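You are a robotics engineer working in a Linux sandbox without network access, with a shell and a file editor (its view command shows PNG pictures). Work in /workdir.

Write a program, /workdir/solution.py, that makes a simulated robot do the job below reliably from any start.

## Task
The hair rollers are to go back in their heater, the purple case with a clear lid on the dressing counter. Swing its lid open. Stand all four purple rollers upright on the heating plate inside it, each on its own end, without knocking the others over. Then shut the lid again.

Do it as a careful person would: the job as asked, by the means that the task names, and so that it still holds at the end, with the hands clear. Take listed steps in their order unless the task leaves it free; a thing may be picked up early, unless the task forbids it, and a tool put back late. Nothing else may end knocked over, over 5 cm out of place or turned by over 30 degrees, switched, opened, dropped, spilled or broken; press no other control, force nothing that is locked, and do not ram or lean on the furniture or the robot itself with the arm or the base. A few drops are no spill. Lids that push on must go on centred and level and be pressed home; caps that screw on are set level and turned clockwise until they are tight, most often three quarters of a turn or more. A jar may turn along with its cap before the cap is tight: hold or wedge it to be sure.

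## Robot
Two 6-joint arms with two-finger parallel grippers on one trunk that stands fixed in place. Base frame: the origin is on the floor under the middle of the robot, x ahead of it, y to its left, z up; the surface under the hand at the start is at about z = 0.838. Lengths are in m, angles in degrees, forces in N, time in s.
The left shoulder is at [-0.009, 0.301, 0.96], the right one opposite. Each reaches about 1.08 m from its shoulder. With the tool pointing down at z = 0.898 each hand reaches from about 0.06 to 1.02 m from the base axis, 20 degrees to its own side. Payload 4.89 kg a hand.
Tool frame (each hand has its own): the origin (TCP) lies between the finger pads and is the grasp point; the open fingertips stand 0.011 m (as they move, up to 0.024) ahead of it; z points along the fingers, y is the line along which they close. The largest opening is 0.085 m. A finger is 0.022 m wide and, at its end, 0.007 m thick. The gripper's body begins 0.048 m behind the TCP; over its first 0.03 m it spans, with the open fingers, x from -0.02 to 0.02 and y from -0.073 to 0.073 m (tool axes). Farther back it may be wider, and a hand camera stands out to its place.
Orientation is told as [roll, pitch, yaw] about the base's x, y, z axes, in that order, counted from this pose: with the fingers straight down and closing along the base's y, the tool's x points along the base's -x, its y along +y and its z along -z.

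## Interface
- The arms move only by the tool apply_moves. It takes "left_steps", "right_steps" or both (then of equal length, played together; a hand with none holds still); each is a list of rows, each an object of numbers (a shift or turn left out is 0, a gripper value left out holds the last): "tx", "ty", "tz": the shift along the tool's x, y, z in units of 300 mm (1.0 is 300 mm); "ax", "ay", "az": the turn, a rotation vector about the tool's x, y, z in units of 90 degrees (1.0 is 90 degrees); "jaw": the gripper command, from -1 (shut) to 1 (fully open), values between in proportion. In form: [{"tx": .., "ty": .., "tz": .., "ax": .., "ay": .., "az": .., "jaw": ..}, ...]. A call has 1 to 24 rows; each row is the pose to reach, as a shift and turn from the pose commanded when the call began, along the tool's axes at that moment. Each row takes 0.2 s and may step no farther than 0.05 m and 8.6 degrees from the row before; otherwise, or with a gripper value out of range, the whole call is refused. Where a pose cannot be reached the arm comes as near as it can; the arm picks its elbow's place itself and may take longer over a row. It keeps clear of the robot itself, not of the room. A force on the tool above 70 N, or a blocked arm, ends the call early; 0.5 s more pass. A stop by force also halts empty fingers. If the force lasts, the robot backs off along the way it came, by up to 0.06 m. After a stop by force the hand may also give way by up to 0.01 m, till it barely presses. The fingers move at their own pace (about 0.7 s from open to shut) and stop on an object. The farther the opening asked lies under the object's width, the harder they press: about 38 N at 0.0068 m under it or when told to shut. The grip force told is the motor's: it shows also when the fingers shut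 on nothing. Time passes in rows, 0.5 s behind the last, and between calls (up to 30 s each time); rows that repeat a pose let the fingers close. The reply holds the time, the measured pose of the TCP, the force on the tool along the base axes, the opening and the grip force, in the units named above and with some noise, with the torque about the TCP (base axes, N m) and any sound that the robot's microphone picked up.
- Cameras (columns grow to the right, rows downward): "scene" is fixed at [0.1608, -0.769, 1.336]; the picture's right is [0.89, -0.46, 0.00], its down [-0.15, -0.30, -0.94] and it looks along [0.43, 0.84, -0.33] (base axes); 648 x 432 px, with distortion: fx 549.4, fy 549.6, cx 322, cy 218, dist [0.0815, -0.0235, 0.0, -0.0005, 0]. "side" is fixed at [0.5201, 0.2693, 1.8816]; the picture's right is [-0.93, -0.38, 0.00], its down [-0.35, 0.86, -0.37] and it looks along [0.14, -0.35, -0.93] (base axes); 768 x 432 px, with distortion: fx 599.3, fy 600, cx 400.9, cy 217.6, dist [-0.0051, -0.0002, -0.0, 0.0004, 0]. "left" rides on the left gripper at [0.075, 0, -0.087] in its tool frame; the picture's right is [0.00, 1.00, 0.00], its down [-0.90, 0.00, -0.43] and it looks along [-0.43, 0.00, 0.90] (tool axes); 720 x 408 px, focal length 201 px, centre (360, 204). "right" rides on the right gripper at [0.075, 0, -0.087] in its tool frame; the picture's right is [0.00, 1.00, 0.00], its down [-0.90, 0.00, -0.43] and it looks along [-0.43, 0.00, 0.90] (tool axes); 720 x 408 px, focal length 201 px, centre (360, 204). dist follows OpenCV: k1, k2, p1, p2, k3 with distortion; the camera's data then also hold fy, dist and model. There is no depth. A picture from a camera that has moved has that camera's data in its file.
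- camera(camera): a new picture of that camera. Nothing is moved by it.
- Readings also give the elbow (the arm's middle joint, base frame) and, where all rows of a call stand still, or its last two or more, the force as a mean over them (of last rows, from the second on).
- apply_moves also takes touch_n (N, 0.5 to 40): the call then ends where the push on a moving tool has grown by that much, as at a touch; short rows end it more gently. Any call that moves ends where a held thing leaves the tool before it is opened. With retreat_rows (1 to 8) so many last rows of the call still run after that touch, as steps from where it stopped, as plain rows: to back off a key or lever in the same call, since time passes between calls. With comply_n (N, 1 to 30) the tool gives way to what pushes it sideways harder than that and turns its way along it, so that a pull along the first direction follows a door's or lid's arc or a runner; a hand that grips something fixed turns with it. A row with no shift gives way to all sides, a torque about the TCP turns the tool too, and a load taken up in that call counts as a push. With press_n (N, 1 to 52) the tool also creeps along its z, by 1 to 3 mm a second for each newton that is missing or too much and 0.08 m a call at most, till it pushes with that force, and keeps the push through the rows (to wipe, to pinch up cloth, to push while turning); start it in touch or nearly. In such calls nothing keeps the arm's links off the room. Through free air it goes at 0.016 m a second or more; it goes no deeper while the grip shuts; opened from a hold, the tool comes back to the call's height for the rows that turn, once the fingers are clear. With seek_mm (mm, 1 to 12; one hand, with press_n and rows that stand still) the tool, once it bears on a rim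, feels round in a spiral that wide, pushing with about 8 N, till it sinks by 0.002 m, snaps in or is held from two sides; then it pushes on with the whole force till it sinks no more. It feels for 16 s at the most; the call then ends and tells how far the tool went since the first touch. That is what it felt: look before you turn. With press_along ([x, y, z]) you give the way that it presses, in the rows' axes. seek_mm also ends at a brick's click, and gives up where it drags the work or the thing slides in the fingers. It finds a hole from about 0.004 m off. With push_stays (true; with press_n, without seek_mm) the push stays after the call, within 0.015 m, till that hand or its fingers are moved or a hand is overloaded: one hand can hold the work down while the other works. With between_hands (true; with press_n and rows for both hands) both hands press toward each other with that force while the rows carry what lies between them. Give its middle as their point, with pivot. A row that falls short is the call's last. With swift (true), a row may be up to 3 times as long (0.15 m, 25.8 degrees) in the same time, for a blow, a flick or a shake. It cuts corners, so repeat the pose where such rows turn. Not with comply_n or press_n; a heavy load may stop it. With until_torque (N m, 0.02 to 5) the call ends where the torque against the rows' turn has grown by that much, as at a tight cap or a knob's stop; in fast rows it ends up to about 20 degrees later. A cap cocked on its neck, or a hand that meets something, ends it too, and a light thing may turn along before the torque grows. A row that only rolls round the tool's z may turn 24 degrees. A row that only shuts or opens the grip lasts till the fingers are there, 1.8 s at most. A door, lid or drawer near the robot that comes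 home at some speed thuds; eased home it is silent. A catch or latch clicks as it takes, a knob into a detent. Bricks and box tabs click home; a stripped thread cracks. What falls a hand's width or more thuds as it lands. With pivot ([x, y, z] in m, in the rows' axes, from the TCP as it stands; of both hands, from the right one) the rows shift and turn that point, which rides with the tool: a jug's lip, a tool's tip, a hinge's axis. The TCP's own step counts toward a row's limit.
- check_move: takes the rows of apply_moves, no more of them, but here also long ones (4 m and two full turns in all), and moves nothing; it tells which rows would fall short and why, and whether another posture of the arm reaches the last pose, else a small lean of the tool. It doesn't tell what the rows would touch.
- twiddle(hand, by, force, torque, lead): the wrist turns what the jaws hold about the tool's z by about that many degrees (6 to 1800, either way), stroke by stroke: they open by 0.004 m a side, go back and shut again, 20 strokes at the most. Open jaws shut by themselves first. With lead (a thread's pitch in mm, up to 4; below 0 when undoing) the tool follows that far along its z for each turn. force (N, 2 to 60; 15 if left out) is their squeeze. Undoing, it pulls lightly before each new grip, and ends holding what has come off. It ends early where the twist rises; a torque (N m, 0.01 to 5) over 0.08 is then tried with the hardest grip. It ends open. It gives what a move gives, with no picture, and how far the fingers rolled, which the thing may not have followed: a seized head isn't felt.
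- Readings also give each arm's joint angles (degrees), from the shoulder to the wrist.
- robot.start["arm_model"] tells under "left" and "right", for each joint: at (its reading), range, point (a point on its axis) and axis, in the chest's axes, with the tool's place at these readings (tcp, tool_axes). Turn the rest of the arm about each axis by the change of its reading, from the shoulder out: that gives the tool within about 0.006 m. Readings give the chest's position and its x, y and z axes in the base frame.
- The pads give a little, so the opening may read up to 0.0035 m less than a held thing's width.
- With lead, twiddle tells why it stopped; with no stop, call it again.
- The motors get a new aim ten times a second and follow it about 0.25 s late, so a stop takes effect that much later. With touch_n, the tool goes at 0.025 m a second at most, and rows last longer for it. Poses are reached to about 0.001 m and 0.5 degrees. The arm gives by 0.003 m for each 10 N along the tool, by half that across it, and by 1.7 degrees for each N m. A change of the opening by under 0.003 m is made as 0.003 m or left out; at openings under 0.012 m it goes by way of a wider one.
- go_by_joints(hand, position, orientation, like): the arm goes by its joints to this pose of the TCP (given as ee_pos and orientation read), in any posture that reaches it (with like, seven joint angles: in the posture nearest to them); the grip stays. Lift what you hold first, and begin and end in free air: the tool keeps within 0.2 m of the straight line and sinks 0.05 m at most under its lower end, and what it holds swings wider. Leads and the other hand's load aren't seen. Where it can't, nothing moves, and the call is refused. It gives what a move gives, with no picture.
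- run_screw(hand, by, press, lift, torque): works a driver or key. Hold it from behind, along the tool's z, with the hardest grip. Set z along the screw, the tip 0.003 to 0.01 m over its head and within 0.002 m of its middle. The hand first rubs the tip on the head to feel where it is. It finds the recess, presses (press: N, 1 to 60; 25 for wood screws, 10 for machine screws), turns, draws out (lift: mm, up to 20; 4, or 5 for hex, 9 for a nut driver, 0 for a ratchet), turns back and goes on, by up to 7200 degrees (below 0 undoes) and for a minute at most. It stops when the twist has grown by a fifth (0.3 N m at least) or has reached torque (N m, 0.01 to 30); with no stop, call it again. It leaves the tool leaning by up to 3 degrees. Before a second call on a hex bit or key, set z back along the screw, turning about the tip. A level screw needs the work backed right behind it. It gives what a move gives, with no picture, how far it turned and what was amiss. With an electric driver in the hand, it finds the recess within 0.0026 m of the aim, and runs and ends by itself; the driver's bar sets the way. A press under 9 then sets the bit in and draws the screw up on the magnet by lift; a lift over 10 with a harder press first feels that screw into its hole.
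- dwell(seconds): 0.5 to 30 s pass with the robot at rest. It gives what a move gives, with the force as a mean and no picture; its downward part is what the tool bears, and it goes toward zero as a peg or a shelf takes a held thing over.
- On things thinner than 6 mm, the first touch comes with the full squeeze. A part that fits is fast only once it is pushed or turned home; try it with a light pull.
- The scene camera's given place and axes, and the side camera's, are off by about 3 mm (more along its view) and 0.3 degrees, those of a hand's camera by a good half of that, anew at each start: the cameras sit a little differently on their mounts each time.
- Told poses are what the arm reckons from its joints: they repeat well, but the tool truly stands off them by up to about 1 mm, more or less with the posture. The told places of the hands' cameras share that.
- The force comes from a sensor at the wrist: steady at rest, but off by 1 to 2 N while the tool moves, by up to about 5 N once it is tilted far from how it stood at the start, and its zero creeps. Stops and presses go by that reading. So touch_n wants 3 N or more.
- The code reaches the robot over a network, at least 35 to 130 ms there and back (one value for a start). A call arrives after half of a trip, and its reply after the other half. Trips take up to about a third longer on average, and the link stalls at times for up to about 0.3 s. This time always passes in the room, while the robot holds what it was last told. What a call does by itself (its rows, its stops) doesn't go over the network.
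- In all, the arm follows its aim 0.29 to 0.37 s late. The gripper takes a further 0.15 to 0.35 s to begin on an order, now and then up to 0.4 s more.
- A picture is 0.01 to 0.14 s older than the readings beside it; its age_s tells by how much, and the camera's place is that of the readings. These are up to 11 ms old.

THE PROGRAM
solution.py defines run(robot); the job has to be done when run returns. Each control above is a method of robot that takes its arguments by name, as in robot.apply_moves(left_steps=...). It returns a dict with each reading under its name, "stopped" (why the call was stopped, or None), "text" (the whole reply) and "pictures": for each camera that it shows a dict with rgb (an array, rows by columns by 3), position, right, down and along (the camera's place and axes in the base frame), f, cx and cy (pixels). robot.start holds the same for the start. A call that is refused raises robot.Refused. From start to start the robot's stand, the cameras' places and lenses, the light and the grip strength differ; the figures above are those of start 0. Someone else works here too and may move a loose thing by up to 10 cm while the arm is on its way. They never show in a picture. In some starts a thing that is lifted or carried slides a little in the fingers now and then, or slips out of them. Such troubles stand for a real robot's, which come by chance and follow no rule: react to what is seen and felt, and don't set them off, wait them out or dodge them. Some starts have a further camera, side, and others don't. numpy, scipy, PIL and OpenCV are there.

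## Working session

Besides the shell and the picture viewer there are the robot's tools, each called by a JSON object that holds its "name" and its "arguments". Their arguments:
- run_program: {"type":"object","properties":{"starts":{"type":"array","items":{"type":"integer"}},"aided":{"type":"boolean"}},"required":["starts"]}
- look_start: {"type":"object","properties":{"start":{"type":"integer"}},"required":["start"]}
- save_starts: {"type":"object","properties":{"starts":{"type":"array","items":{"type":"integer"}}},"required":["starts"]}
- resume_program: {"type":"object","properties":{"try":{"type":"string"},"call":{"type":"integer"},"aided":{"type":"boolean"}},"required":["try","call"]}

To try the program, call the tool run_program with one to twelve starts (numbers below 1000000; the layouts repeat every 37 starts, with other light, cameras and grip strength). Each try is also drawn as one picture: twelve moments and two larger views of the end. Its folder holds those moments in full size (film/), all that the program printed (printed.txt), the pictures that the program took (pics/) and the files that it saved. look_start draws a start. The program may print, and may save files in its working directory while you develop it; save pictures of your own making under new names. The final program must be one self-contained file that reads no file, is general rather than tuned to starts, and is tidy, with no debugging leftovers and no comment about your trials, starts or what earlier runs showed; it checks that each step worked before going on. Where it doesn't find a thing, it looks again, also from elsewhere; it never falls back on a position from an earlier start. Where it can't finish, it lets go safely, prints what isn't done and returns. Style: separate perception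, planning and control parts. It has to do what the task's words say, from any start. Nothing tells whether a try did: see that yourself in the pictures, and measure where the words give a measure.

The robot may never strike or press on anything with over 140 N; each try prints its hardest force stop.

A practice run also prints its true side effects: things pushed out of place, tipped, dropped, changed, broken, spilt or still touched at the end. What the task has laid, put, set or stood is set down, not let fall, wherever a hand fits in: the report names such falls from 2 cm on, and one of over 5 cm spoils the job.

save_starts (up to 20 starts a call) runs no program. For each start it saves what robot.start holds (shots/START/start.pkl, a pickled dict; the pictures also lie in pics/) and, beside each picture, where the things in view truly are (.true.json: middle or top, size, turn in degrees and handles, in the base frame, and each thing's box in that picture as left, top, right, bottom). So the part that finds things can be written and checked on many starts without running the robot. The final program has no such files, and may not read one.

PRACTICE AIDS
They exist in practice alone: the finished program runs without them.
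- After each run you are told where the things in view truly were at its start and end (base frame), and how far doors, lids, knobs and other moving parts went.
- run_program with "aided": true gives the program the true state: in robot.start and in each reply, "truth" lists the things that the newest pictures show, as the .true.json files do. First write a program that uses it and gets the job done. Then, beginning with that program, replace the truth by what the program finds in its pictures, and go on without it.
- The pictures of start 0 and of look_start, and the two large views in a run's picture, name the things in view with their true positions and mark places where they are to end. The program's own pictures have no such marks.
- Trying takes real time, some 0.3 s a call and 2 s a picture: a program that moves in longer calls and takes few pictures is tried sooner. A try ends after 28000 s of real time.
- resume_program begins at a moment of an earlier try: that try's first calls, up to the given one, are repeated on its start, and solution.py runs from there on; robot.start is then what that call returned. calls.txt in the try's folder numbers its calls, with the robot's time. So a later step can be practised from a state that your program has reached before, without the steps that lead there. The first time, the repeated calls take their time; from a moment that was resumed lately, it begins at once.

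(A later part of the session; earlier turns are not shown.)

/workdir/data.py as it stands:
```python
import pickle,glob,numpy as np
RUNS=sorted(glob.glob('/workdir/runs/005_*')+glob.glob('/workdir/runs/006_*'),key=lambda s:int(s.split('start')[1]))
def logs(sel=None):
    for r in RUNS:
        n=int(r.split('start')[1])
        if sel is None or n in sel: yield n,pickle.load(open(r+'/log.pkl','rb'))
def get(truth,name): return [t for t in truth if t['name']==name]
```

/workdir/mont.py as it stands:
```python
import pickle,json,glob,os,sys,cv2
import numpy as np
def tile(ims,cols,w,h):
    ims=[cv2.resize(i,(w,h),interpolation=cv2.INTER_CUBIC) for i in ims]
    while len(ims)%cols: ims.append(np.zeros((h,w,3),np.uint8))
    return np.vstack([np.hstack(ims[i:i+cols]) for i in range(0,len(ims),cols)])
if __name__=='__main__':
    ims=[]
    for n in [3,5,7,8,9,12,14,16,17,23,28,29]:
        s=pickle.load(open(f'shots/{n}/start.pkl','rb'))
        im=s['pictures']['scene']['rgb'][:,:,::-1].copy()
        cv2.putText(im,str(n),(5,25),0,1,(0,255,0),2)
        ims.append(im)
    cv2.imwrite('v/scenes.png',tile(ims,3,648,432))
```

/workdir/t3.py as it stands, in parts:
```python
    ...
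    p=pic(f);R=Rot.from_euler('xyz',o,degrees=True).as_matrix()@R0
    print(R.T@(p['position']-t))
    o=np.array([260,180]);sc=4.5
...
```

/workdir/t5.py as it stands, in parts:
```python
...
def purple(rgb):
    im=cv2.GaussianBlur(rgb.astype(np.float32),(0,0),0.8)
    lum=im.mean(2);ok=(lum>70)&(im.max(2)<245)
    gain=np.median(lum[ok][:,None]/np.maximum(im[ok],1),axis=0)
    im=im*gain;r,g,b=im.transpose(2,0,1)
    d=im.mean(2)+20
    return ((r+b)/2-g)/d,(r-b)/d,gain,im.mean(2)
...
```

View /workdir/v/c.png

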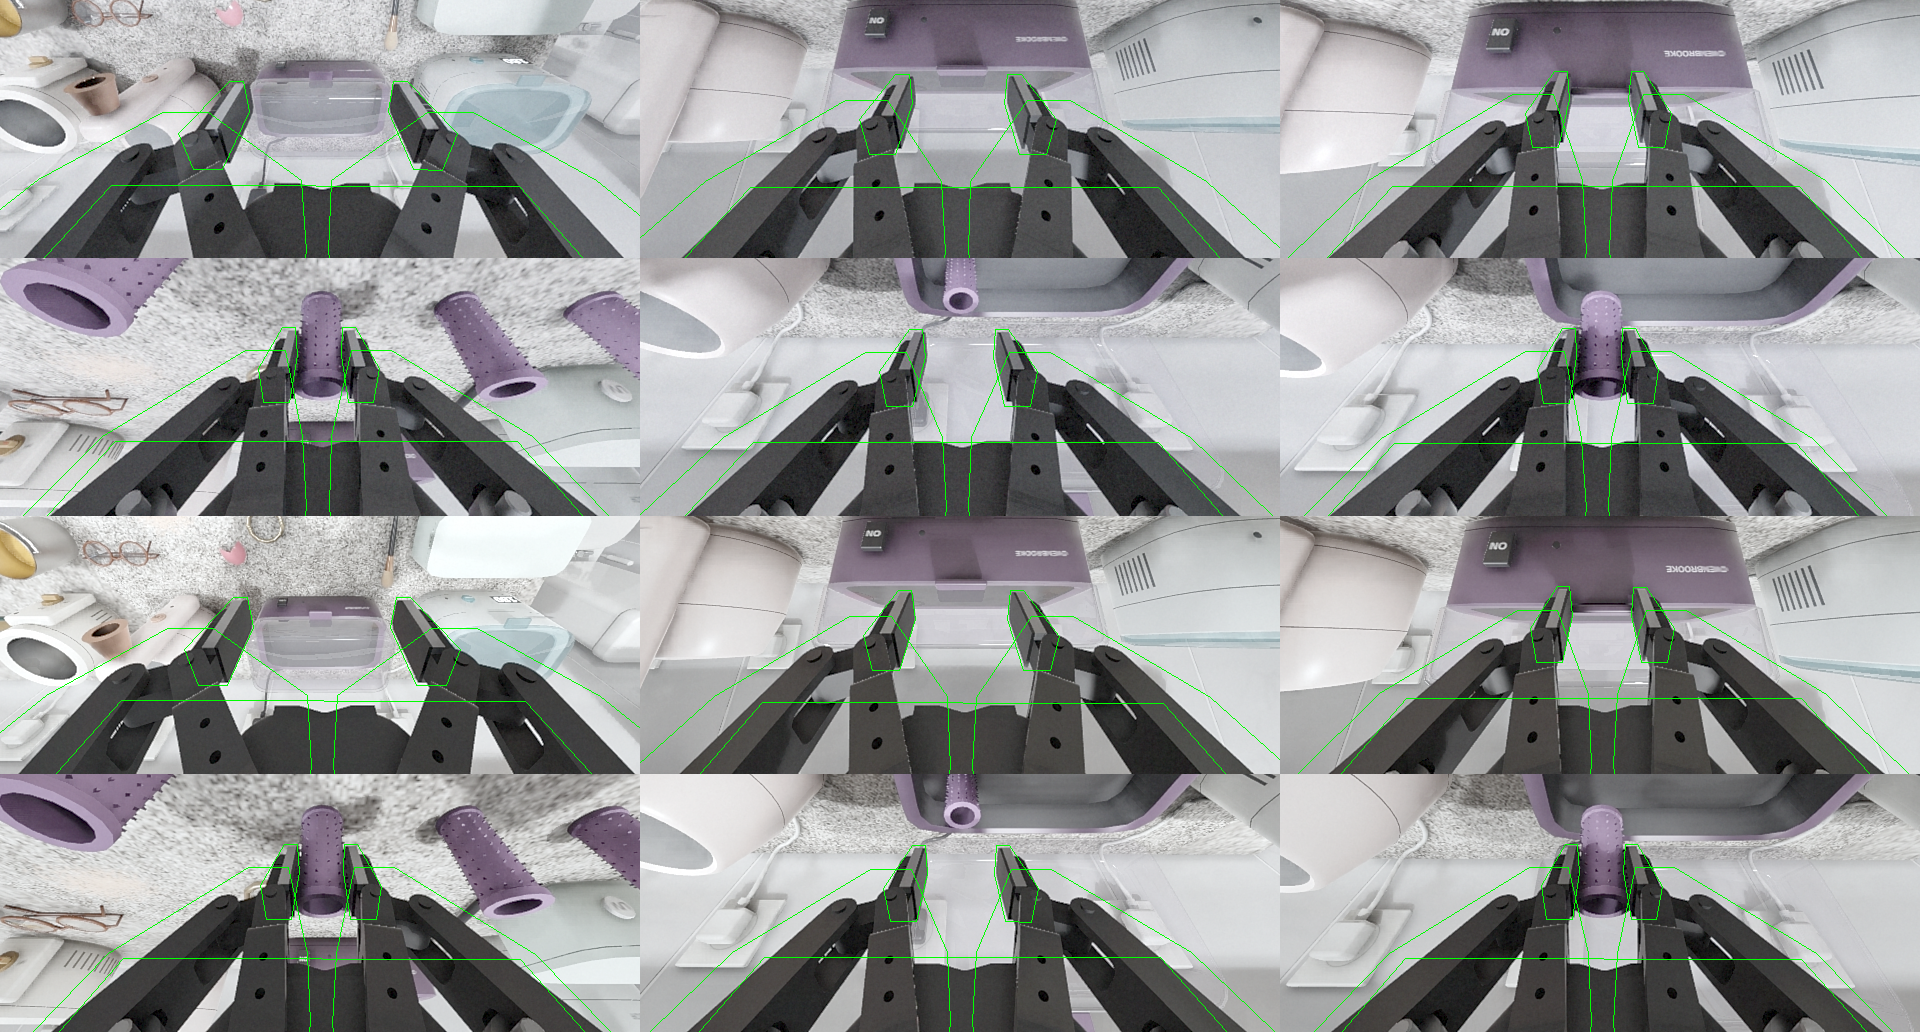

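```bash
cd /workdir; cat > dev/per0.py <<'E'
import itertools
import cv2
import numpy as np
from scipy.spatial.transform import Rotation

UP = np.array([0.0, 0.0, 1.0])
FINGERS_DOWN = np.diag([-1.0, 1.0, -1.0])
def turn(axis, degrees):
    return Rotation.from_euler(axis, degrees, degrees=True).as_matrix()
def box(xs, ys, zs):
    return np.array(list(itertools.product(xs, ys, zs)), float)
def rounded_rectangle(half_x, half_y, radius, z):
    angles = np.radians(np.concatenate([start + np.linspace(0, 90, 7) for start in (0, 90, 180, 270)]))
    corners = np.repeat([(1, 1), (-1, 1), (-1, -1), (1, -1)], 7, axis=0) * [half_x - radius, half_y - radius]
    return np.c_[corners + radius * np.c_[np.cos(angles), np.sin(angles)], np.full(len(angles), z)]
def tip_reach(opening):
    swing = opening / 2 / 0.05715 - 0.0924
    return 0.024 - 0.05715 * (0.9957 - np.sqrt(1 - swing ** 2))
def finger_hulls(opening):
    tip, half = tip_reach(opening), opening / 2
    hulls = [box((-0.03, 0.034), (-0.035, 0.035), (-0.062, -0.085))]
    for side in (1, -1):
        pad = np.vstack([box((-0.011, 0.011), (half, half + 0.008), (tip, tip - 0.038)),
                         box((-0.011, 0.011), (half + 0.015,), (tip - 0.018, tip - 0.038))])
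        links = np.vstack([box((-0.012, 0.015), (half + 0.002, half + 0.024), (tip - 0.037,)),
                           box((-0.02, 0.02), (0.005 + 0.35 * half, 0.046 + 0.6 * half), (-0.062, -0.085))])
        hulls += [pad * [1, side, 1], links * [1, side, 1]]
    return hulls
def purpleness(rgb):
    image = cv2.GaussianBlur(rgb.astype(np.float32), (0, 0), 0.8)
    sample = image[::4, ::4].reshape(-1, 3)
    lit = sample[(sample.mean(1) > 60) & (sample.max(1) < 245)]
    if len(lit) > 100:
        image *= np.median(lit.mean(1, keepdims=True) / np.maximum(lit, 1), axis=0)
    red, green, blue = cv2.split(image)
    scale = (red + green + blue) / 3 + 20
    off_hue = np.maximum(np.abs((red - blue) / scale + 0.03) - 0.11, 0)
    return np.clip(((red + blue) / 2 - green) / scale - 2 * off_hue, 0, 0.25)
class View:
    def __init__(self, picture, hidden=()):
        self.rgb=picture['rgb']
        self.eye = np.array(picture['position'])
        self.axes = np.array([picture[name] for name in ('right', 'down', 'along')])
        self.focal, self.middle = picture['f'], np.array([picture['cx'], picture['cy']])
        self.purple = purpleness(picture['rgb'])
        self.clear = 1 - self.cover(hidden, grow=3)
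    def project(self, points):
        local = (points - self.eye) @ self.axes.T
        depth = np.maximum(local[..., 2:], 0.01)
        return self.middle + self.focal * local[..., :2] / depth
    def outline(self, points):
        return cv2.convexHull(np.clip(self.project(points), -4000, 4000).astype(np.float32))[:, 0]
    def cover(self, hulls, grow=0):
        mask = np.zeros(self.purple.shape, np.uint8)
        for hull in hulls:
            cv2.fillConvexPoly(mask, np.round(self.outline(hull)).astype(np.int32), 1)
        return cv2.dilate(mask, cv2.getStructuringElement(cv2.MORPH_ELLIPSE, (2 * grow + 1,) * 2))
class Patch:
    FINE = 3
    def __init__(self, view, layers, margin, ignore=None):
        self.view = view
        pixels = np.vstack([view.project(hull) for _, hull in layers])
        limit = view.purple.shape[::-1]
        self.low = np.clip(pixels.min(0) - margin, 0, limit).astype(int)
        self.high = np.clip(pixels.max(0) + margin, 0, limit).astype(int)
        window = np.s_[self.low[1]:self.high[1], self.low[0]:self.high[0]]
        self.purple = view.purple[window]
        clear = view.clear if ignore is None else view.clear & (1 - ignore)
        self.weight = clear[window].astype(np.float32)
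    def labels(self, layers):
        height, width = self.purple.shape
        canvas = np.zeros((height * self.FINE, width * self.FINE), np.uint8)
        for label, hull in layers:
            corners = ((self.view.outline(hull) - self.low + 0.5) * self.FINE - 0.5) * 16
            corners=np.round(corners).astype(np.int32)
            if label==8:
                glass=cv2.fillConvexPoly(np.zeros_like(canvas), corners, label, shift=4)
                canvas|=glass
            else: cv2.fillConvexPoly(canvas, corners, label, shift=4)
        return canvas
    def shrink(self, canvas):
        return cv2.resize(canvas, self.purple.shape[::-1], interpolation=cv2.INTER_AREA)
    def soften(self, image, blur):
        return cv2.GaussianBlur(image * self.weight, (0, 0), blur)
def fit(views, model, guess, steps, blurs=(3,3,1.5,1.5,1,1), ignore=None, prior=0.02):
    x=np.array(guess,float);steps=np.array(steps,float)
    patches=[Patch(v,model(x),14,None if ignore is None else ignore(v)) for v in views]
    patches=[p for p in patches if p.weight.sum()>50]
    for blur in blurs:
        H=np.eye(len(x))*prior**2;g=-prior**2*(x-guess)/steps;levs=[];cost=0
        for p in patches:
            lab=p.labels(model(x));seen=p.soften(p.purple,blur).ravel()
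            ids=np.flatnonzero(np.bincount(lab[::2,::2].ravel()))
            def draw(lab,table): return p.soften(cv2.GaussianBlur(p.shrink(table[lab]),(0,0),1.0),blur).ravel()
            A=np.array([draw(lab,np.eye(16,dtype=np.float32)[i]) for i in ids])
            lev=np.linalg.solve(A@A.T+np.eye(len(ids))*0.5,A@seen)
            table=np.zeros(16,np.float32);table[ids]=lev;levs.append(dict(zip(ids.tolist(),lev.astype(float).round(2).tolist())))
            res=seen-lev@A
            J=np.array([(draw(p.labels(model(x+d)),table)-draw(p.labels(model(x-d)),table))/2 for d in np.diag(steps)])
            w=1/(1+(res/0.06)**2)
            H+=(J*w)@J.T;g+=(J*w)@res;cost+=res@res
        x=x+steps*np.clip(np.linalg.solve(H,g),-8,8)
    return x,levs,cost,patches
E
cat > t8.py <<'E'
import sys;sys.path.insert(0,'dev')
from per0 import *
from data import *
import time
def view(l):
    tag,c,p,t,r=l
    R=Rotation.from_euler('xyz',r[c+'_orientation'],degrees=True).as_matrix()@FINGERS_DOWN;o=np.array(r[c+'_ee_pos'])
    return View(p,[h@R.T+o for h in finger_hulls(r[c+'_opening'])])
def case_truth(l):
    t=l[3];lid=get(t,'heated roller set lid')[0];c=get(t,'heated roller set')[0]
    return c['centre'][0],c['centre'][1],c['yaw']+90,lid['now']
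D=dict(hx=0.07,hy=0.125,r=0.03,zb=0.005,zr=0.076,ix=0.06,iy=0.115,ir=0.02,tip=0.160,root=0.142,t0=0.002,t1=0.006,tw=0.02,lh=0.076)
def layers(x,y,yaw,a,d=D,z=0.838):
    R=turn('z',yaw);o=np.array([x,y,z]);W=lambda P:P@R.T+o
    top=rounded_rectangle(d['hx'],d['hy'],d['r'],d['zr']);bot=rounded_rectangle(d['hx'],d['hy'],d['r'],d['zb'])
    inner=rounded_rectangle(d['ix'],d['iy'],d['ir'],d['zr'])
    H=np.array([0.072,0,0.076]);L=lambda P:W(P@turn('y',a).T+H)
    lid=np.vstack([top,top+[0,0,d['lh']]])-H
    tab=box((-d['tip'],-d['root']),(-d['tw'],d['tw']),(d['t0'],d['t1']))
    return [(1,W(np.vstack([top,bot]))),(2,W(top)),(3,W(inner)),(8,L(lid)),(4,L(tab))]
def cal(tags,names,k=0):
    out=[]
    for n,log in logs():
        ls=[[l for l in log if l[0]==t and l[1]==log[0][1]][k] for t in tags];tr=case_truth(ls[0]) if get(ls[0][3],'heated roller set') else case_truth(log[9])
        vs=[view(l) for l in ls]
        def model(p): return layers(*(np.array(tr)+[p[0],p[1],p[2],0]),{**D,**dict(zip(names,p[3:]))})
        t0=time.time();x,lev,c,_=fit(vs,model,[0,0,0]+[D[k] for k in names],[0.001,0.001,0.5]+[0.001]*len(names))
        x=x*np.r_[1000,1000,1,[1000]*len(names)];out.append(x)
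        print(n,x.round(1),lev if n<3 else '',round(time.time()-t0,1))
    print(names,np.mean(out,0).round(1),np.std(out,0).round(1))
if __name__=='__main__':
    np.set_printoptions(suppress=True,linewidth=200)
    cal(['well','opened'],['hx','hy','r','ix','iy','ir'])
    cal(['tabfar','tabnear','tabtop'],['hy','r','zb','zr','tip','tw'])
E
python3 t8.py
```

```text
1 [ -1.8  -1.6   0.6  66.1 122.6  28.7  61.6 107.1  29.2] [{0: 0.0, 1: 0.08, 2: 0.19, 3: 0.03, 4: 0.0, 8: 0.02}, {0: 0.0, 2: 0.18, 3: 0.02, 4: 0.15, 8: 0.01}] 1.3
2 [ -2.2  -0.5  -0.5  65.8 122.9  29.7  61.6 106.5  29.7] [{0: 0.0, 1: 0.06, 2: 0.17, 3: 0.01, 4: 0.0, 8: 0.01}, {0: 0.0, 2: 0.16, 3: 0.0, 4: 0.13, 8: 0.01}] 1.2
3 [ -0.2  -1.2   0.4  66.1 124.6  30.1  62.1 108.2  30.3]  1.2
4 [ -2.   -3.7   0.4  66.5 123.8  29.3  61.9 107.8  29.7]  1.0
6 [  1.1   0.2  -0.1  66.2 123.1  29.   62.2 106.7  30.7]  0.7
7 [  1.2   0.9   0.1  66.7 123.6  28.9  62.5 107.1  30.1]  0.7
8 [  0.7  -2.9   0.2  66.9 124.   29.9  61.9 108.2  30.3]  0.7
9 [ -2.1  -1.3   0.4  65.9 123.7  29.6  61.5 108.3  29. ]  0.7
10 [ -3.    0.6  -0.3  65.9 123.1  28.9  61.8 107.1  29.9]  1.1
11 [  0.4   0.1   0.3  67.2 124.4  29.5  61.9 108.8  30.3]  0.9
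12 [ -4.2  -0.4  -0.1  65.6 124.2  29.5  61.4 108.1  29.6]  0.7
13 [ -1.1  -0.7   0.3  65.9 122.4  28.5  61.6 106.9  29.7]  0.8
['hx', 'hy', 'r', 'ix', 'iy', 'ir'] [ -1.1  -0.9   0.1  66.2 123.5  29.3  61.8 107.6  29.9] [1.7 1.3 0.3 0.5 0.7 0.5 0.3 0.7 0.5]
1 [ -1.1  -1.8   0.7 126.5  44.1   7.3  73.9 156.   19.7] [{0: 0.0, 1: 0.16, 4: 0.15, 8: 0.02, 10: 0.09, 11: 0.04}, {0: 0.01, 1: 0.16, 4: 0.13, 8: 0.02, 10: 0.08, 11: 0.05}, {0: 0.0, 1: 0.07, 4: 0.2, 8: 0.02, 10: 0.05, 11: 0.03}] 0.7
2 [ -1.1  -2.   -0.1 126.1  41.8   8.1  73.3 156.7  19.5] [{0: 0.0, 1: 0.14, 4: 0.13, 8: 0.02, 10: 0.09, 11: 0.03}, {0: 0.0, 1: 0.14, 4: 0.12, 8: 0.02, 10: 0.09, 11: 0.03}, {0: 0.0, 1: 0.05, 4: 0.16, 8: 0.01, 10: 0.05, 11: 0.02}] 0.8
3 [  1.5  -1.5   0.6 127.7  40.5   8.8  74.6 156.8  20.3]  0.8
4 [ -0.2  -3.7   0.2 126.2  39.5   9.4  73.8 157.2  19.5]  0.8
6 [  2.9  -0.7   0.  125.3  40.8   9.1  74.3 156.6  19.4]  0.9
7 [  2.7   1.5   0.3 126.9  43.6   6.1  74.6 156.3  19.8]  0.9
8 [  0.9  -2.9   0.2 124.6  36.4  15.5  73.7 155.5  20.4]  1.1
9 [ -1.8  -1.6   0.4 127.8  44.3   6.7  74.6 156.2  19.8]  0.9
10 [ -2.2  -0.2   0.3 126.1  42.4   9.1  73.6 156.   19.3]  1.0
11 [  0.3   0.4   0.7 124.5  34.   20.6  74.1 156.3  20.7]  1.1
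12 [ -2.8  -1.3  -0.1 126.2  39.6   9.6  73.7 156.7  19.5]  1.1
13 [ -0.8  -1.    0.1 126.2  43.1  10.8  74.6 155.5  19.7]  1.2
['hy', 'r', 'zb', 'zr', 'tip', 'tw'] [ -0.1  -1.2   0.3 126.2  40.8  10.1  74.1 156.3  19.8] [1.8 1.3 0.3 1.  3.  3.9 0.5 0.5 0.4]
```

```bash
cd /workdir; cat > t9.py <<'E'
from t8 import *
from mont import tile
def overlay(v,L,crop,sc=3,gamma=0.7):
    x0,y0,x1,y1=crop
    im=cv2.resize((255*(v.rgb[y0:y1,x0:x1,::-1]/255.)**gamma).astype(np.uint8),None,fx=sc,fy=sc,interpolation=cv2.INTER_CUBIC)
    for lab,h in L:
        cv2.polylines(im,[np.round(((v.outline(h)-[x0,y0]+.5)*sc-.5)*16).astype(np.int32)],True,[(255,255,0),(0,255,0),(0,255,255),(0,128,255),(0,0,255),0,0,0,(255,128,0)][lab],1,cv2.LINE_AA,4)
    return im
if __name__=='__main__':
    ims=[]
    for n,log in logs([7]):
        off=[0.0015,0.0012,0,0]
        for i,crop in [(3,(220,115,520,265)),(4,(210,130,510,280)),(9,(210,125,510,275)),(8,(210,0,510,150)),(8,(210,170,510,320)),(13,(210,170,510,320))]:
            v=view(log[i]);tr=np.array(case_truth(log[9]));tr[3]=0 if i<5 else tr[3]
            ims.append(overlay(v,layers(*(tr+off),{**D,'ix':0.062,'iy':0.108,'ir':0.03}),crop))
    cv2.imwrite('v/c.png',tile(ims,2,900,450))
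E
python3 t9.py
```

```text
(no output)
```

View /workdir/v/c.png

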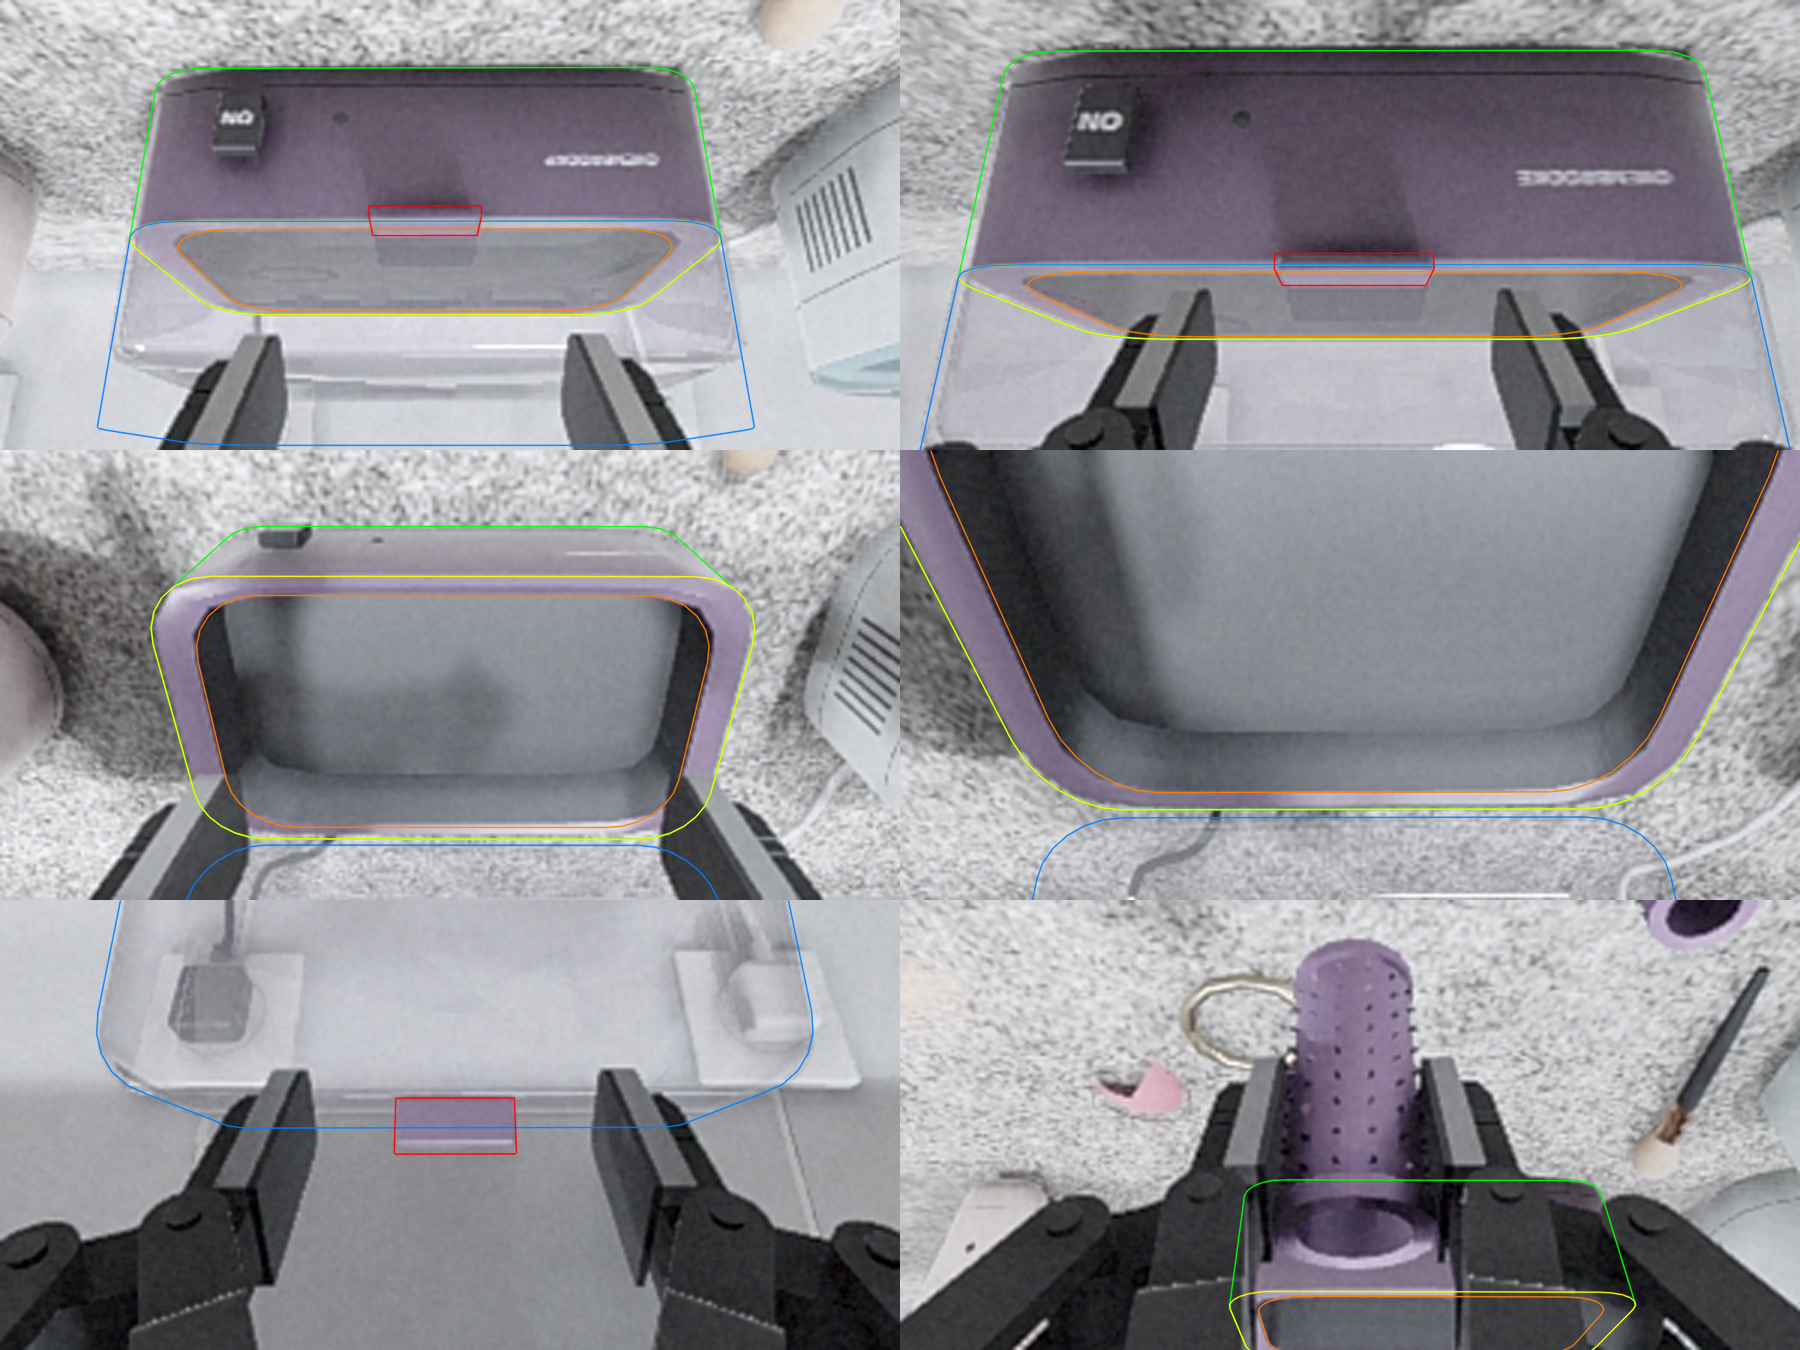

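```bash
cd /workdir; cat > t10.py <<'E'
from t9 import *
def pose(l):
    tag,c,p,t,r=l
    return Rotation.from_euler('xyz',r[c+'_orientation'],degrees=True).as_matrix()@FINGERS_DOWN,np.array(r[c+'_ee_pos']),r[c+'_opening']
# mean picture per start over same-opening frames, to see the pad shape
ims=[]
for n,log in logs([3,7,12]):
    for w in (0.085,0.06):
        ls=[l for l in log if l[1]==log[0][1] and abs(pose(l)[2]-w)<0.0015]
        m=np.mean([l[2]['rgb'] for l in ls],0);print(n,w,len(ls),np.round([pose(l)[2] for l in ls],4))
        v=view(ls[0]);v.rgb=m;R,o,ww=pose(ls[0]);h=ww/2;e=tip_reach(ww)
        L=[(k,b*[1,s,1]@R.T+o) for s in(1,-1) for k,b in [(1,box((-.011,.011),(h,),(e,e-.0375))),(2,box((.011,),(h,h+.007),(e,e-.0375)))]]
        ims.append(overlay(v,L,(220,210,500,330),sc=3))
cv2.imwrite('v/c.png',tile(ims,2,840,360))
E
python3 t10.py
```

```text
3 0.085 5 [0.0851 0.0851 0.0851 0.0851 0.0851]
3 0.06 14 [0.0605 0.0605 0.0605 0.0605 0.0605 0.0605 0.0605 0.0605 0.0605 0.0605
 0.0605 0.0605 0.0605 0.0596]
7 0.085 5 [0.0853 0.0853 0.0853 0.0853 0.0853]
7 0.06 13 [0.0603 0.06   0.0603 0.0603 0.0603 0.0603 0.0603 0.0603 0.0603 0.0609
 0.0603 0.0603 0.0603]
12 0.085 5 [0.0852 0.0852 0.0852 0.0852 0.0852]
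12 0.06 13 [0.0604 0.0604 0.0604 0.0604 0.0604 0.0604 0.0604 0.0604 0.0604 0.0604
 0.0604 0.0604 0.0604]
```

View /workdir/v/c.png

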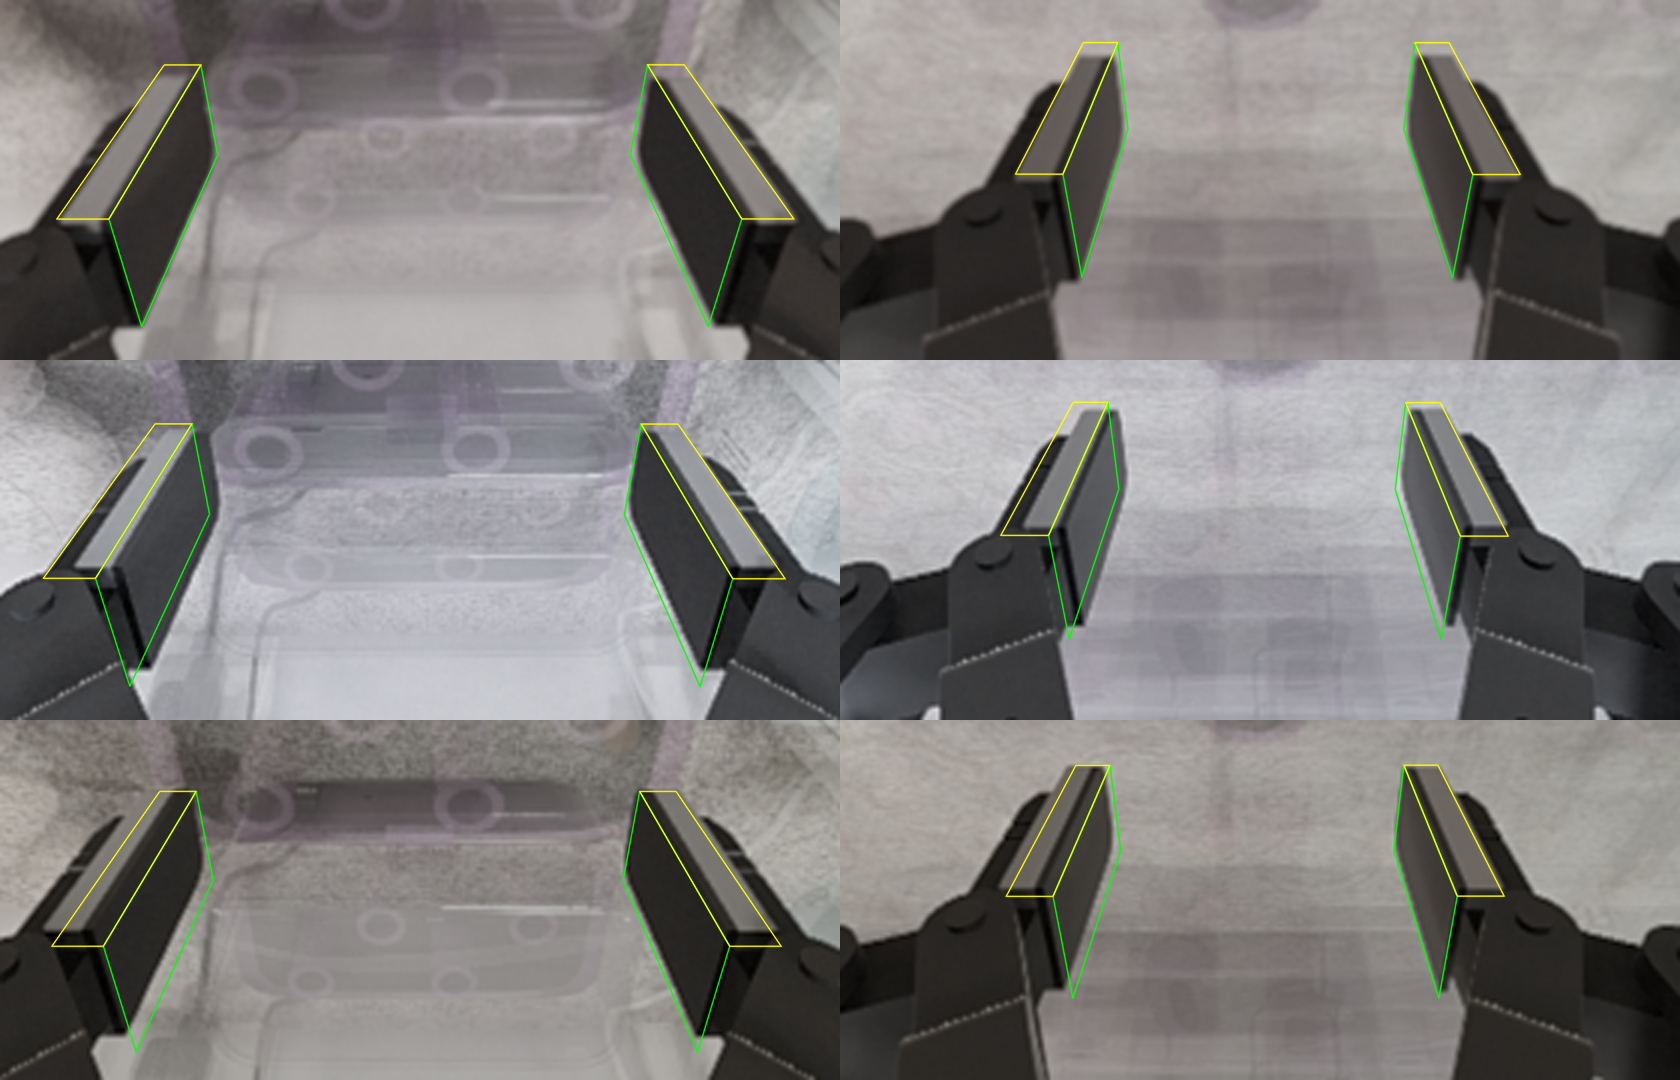

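```bash
cd /workdir; cat > t11.py <<'E'
from t9 import *
import t8
from scipy import ndimage
def pose(l):
    tag,c,p,t,r=l
    return Rotation.from_euler('xyz',r[c+'_orientation'],degrees=True).as_matrix()@FINGERS_DOWN,np.array(r[c+'_ee_pos']),r[c+'_opening']
def pad_edges(w,a=0.0,b=0.0,c=0.0):
    tip,half=tip_reach(w)-a,w/2+c
    t=np.linspace(0.1,0.9,12)[:,None]
    E=[];O=[]
    for s in(1,-1):
        for p,q,out in [((0.011,half,tip),(-0.011+b,half,tip),(0,-1,0)),((-0.011+b,half,tip),(-0.011+b,half,tip-0.036),(-1,-1,0)),
                        ((0.011,half,tip),(0.011,half+0.003,tip),(0,0,1))]:
            P=(np.array(p)*(1-t)+np.array(q)*t)*[1,s,1]
            if out==(0,0,1): P=P[::4]
            E.append(P);O.append(P+np.array(out)*[1,s,1]*0.0006)
    return np.vstack(E),np.vstack(O)
def selfcal(ls,**k):
    g=np.arange(-0.007,0.0071,0.0005);G=box(g,g,g);score=0
    for l in ls:
        v=view(l);R,o,w=pose(l);E,O=pad_edges(w,**k)
        lum=cv2.GaussianBlur(l[2]['rgb'].astype(np.float32).mean(2),(0,0),0.8)
        def at(P):
            uv=v.project((P[None]-G[:,None])@R.T+o);return ndimage.map_coordinates(lum,[uv[...,1],uv[...,0]],order=1)
        d=at(O)-at(2*E-O)
        score=score+(d/np.sqrt(np.abs(d)+10)).mean(1)
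    top=np.argsort(score)[-5:]
    return G[top].mean(0),score.max()/len(ls)
if __name__=='__main__':
    np.set_printoptions(suppress=True,linewidth=200)
    out=[]
    for n,log in logs():
        ls=[l for l in log if l[1]==log[0][1]]
        f=lambda t,k=0:[l for l in ls if l[0]==t][k]
        t0=time.time()
        res=[selfcal(x) for x in ([f('survey'),f('tabtop')],[f('tabfar')],[f('above'),f('above',1),f('pre',2)],[f('placed')])]
        print(n,[((a*1000).round(1).tolist(),round(s,1)) for a,s in res],round(time.time()-t0,1));out.append([a*1000 for a,s in res])
    print(np.mean(out,0).round(2),np.std(out,0).round(2),np.std(out-np.mean(out,1,keepdims=True),0).round(2))
E
python3 t11.py
```

```text
1 [([-1.9, 1.0, -1.7], np.float32(8.2)), ([-0.3, 1.0, -1.1], np.float32(7.7)), ([-1.1, 0.7, -1.0], np.float32(7.0)), ([-0.8, 1.0, 0.4], np.float32(8.2))] 2.2
2 [([-1.3, 1.0, -1.9], np.float32(6.6)), ([-0.3, 1.0, -0.1], np.float32(6.4)), ([-0.8, 1.0, 0.4], np.float32(5.4)), ([-1.2, 1.0, 1.6], np.float32(7.0))] 2.1
3 [([-0.7, -0.0, 1.9], np.float32(6.5)), ([0.3, -0.0, 3.1], np.float32(6.8)), ([-0.0, -0.0, 3.5], np.float32(5.9)), ([-0.2, -0.0, 4.6], np.float32(6.9))] 2.0
4 [([-1.8, 2.5, -1.1], np.float32(7.0)), ([-0.1, 2.5, 0.7], np.float32(6.8)), ([-0.8, 2.5, 0.9], np.float32(5.9)), ([-0.8, 2.0, 1.2], np.float32(7.5))] 2.0
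6 [([2.3, 0.6, -4.2], np.float32(6.7)), ([2.7, 0.5, -2.6], np.float32(6.9)), ([2.8, 0.5, -2.4], np.float32(5.6)), ([2.8, 0.5, -1.9], np.float32(7.0))] 2.0
7 [([1.2, -1.5, -2.9], np.float32(7.9)), ([2.0, -1.5, -1.6], np.float32(7.8)), ([1.5, -1.5, -0.0], np.float32(6.0)), ([1.7, -1.5, -0.1], np.float32(7.9))] 2.1
8 [([0.8, 1.5, -1.4], np.float32(6.5)), ([1.4, 1.0, 0.9], np.float32(6.2)), ([2.3, 1.5, 0.1], np.float32(5.5)), ([1.7, 1.5, 0.4], np.float32(7.6))] 1.9
9 [([-1.3, -0.5, 0.4], np.float32(7.8)), ([-0.6, -0.0, 1.9], np.float32(7.7)), ([-0.8, -0.5, 2.4], np.float32(6.5)), ([-0.3, -0.7, 2.7], np.float32(8.1))] 1.9
10 [([-2.0, -1.0, -1.5], np.float32(7.7)), ([-0.8, -1.0, -1.1], np.float32(7.0)), ([-1.0, -1.0, -0.0], np.float32(6.5)), ([-1.2, -1.0, 0.1], np.float32(7.9))] 1.7
11 [([-0.3, -0.5, -0.4], np.float32(7.9)), ([1.0, -1.0, -0.1], np.float32(7.3)), ([0.9, -0.8, 0.9], np.float32(6.3)), ([-0.3, -0.5, 1.9], np.float32(7.7))] 1.7
12 [([-3.4, 0.7, 0.7], np.float32(6.4)), ([-1.8, 0.5, 2.4], np.float32(6.4)), ([-2.3, 0.5, 2.9], np.float32(5.5)), ([-2.6, 1.0, 2.9], np.float32(6.8))] 1.6
13 [([-0.2, -0.5, -0.6], np.float32(6.0)), ([0.8, -0.0, 0.6], np.float32(6.1)), ([0.7, -1.0, 1.4], np.float32(5.3)), ([-0.7, -0.6, 2.5], np.float32(6.3))] 1.7
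[[-0.72  0.27 -1.06]
 [ 0.36  0.25  0.25]
 [ 0.12  0.16  0.76]
 [-0.16  0.22  1.36]] [[1.52 1.1  1.56]
 [1.22 1.05 1.62]
 [1.47 1.13 1.58]
 [1.44 1.05 1.65]] [[0.21 0.07 0.32]
 [0.29 0.25 0.41]
 [0.26 0.16 0.31]
 [0.35 0.18 0.36]]
```

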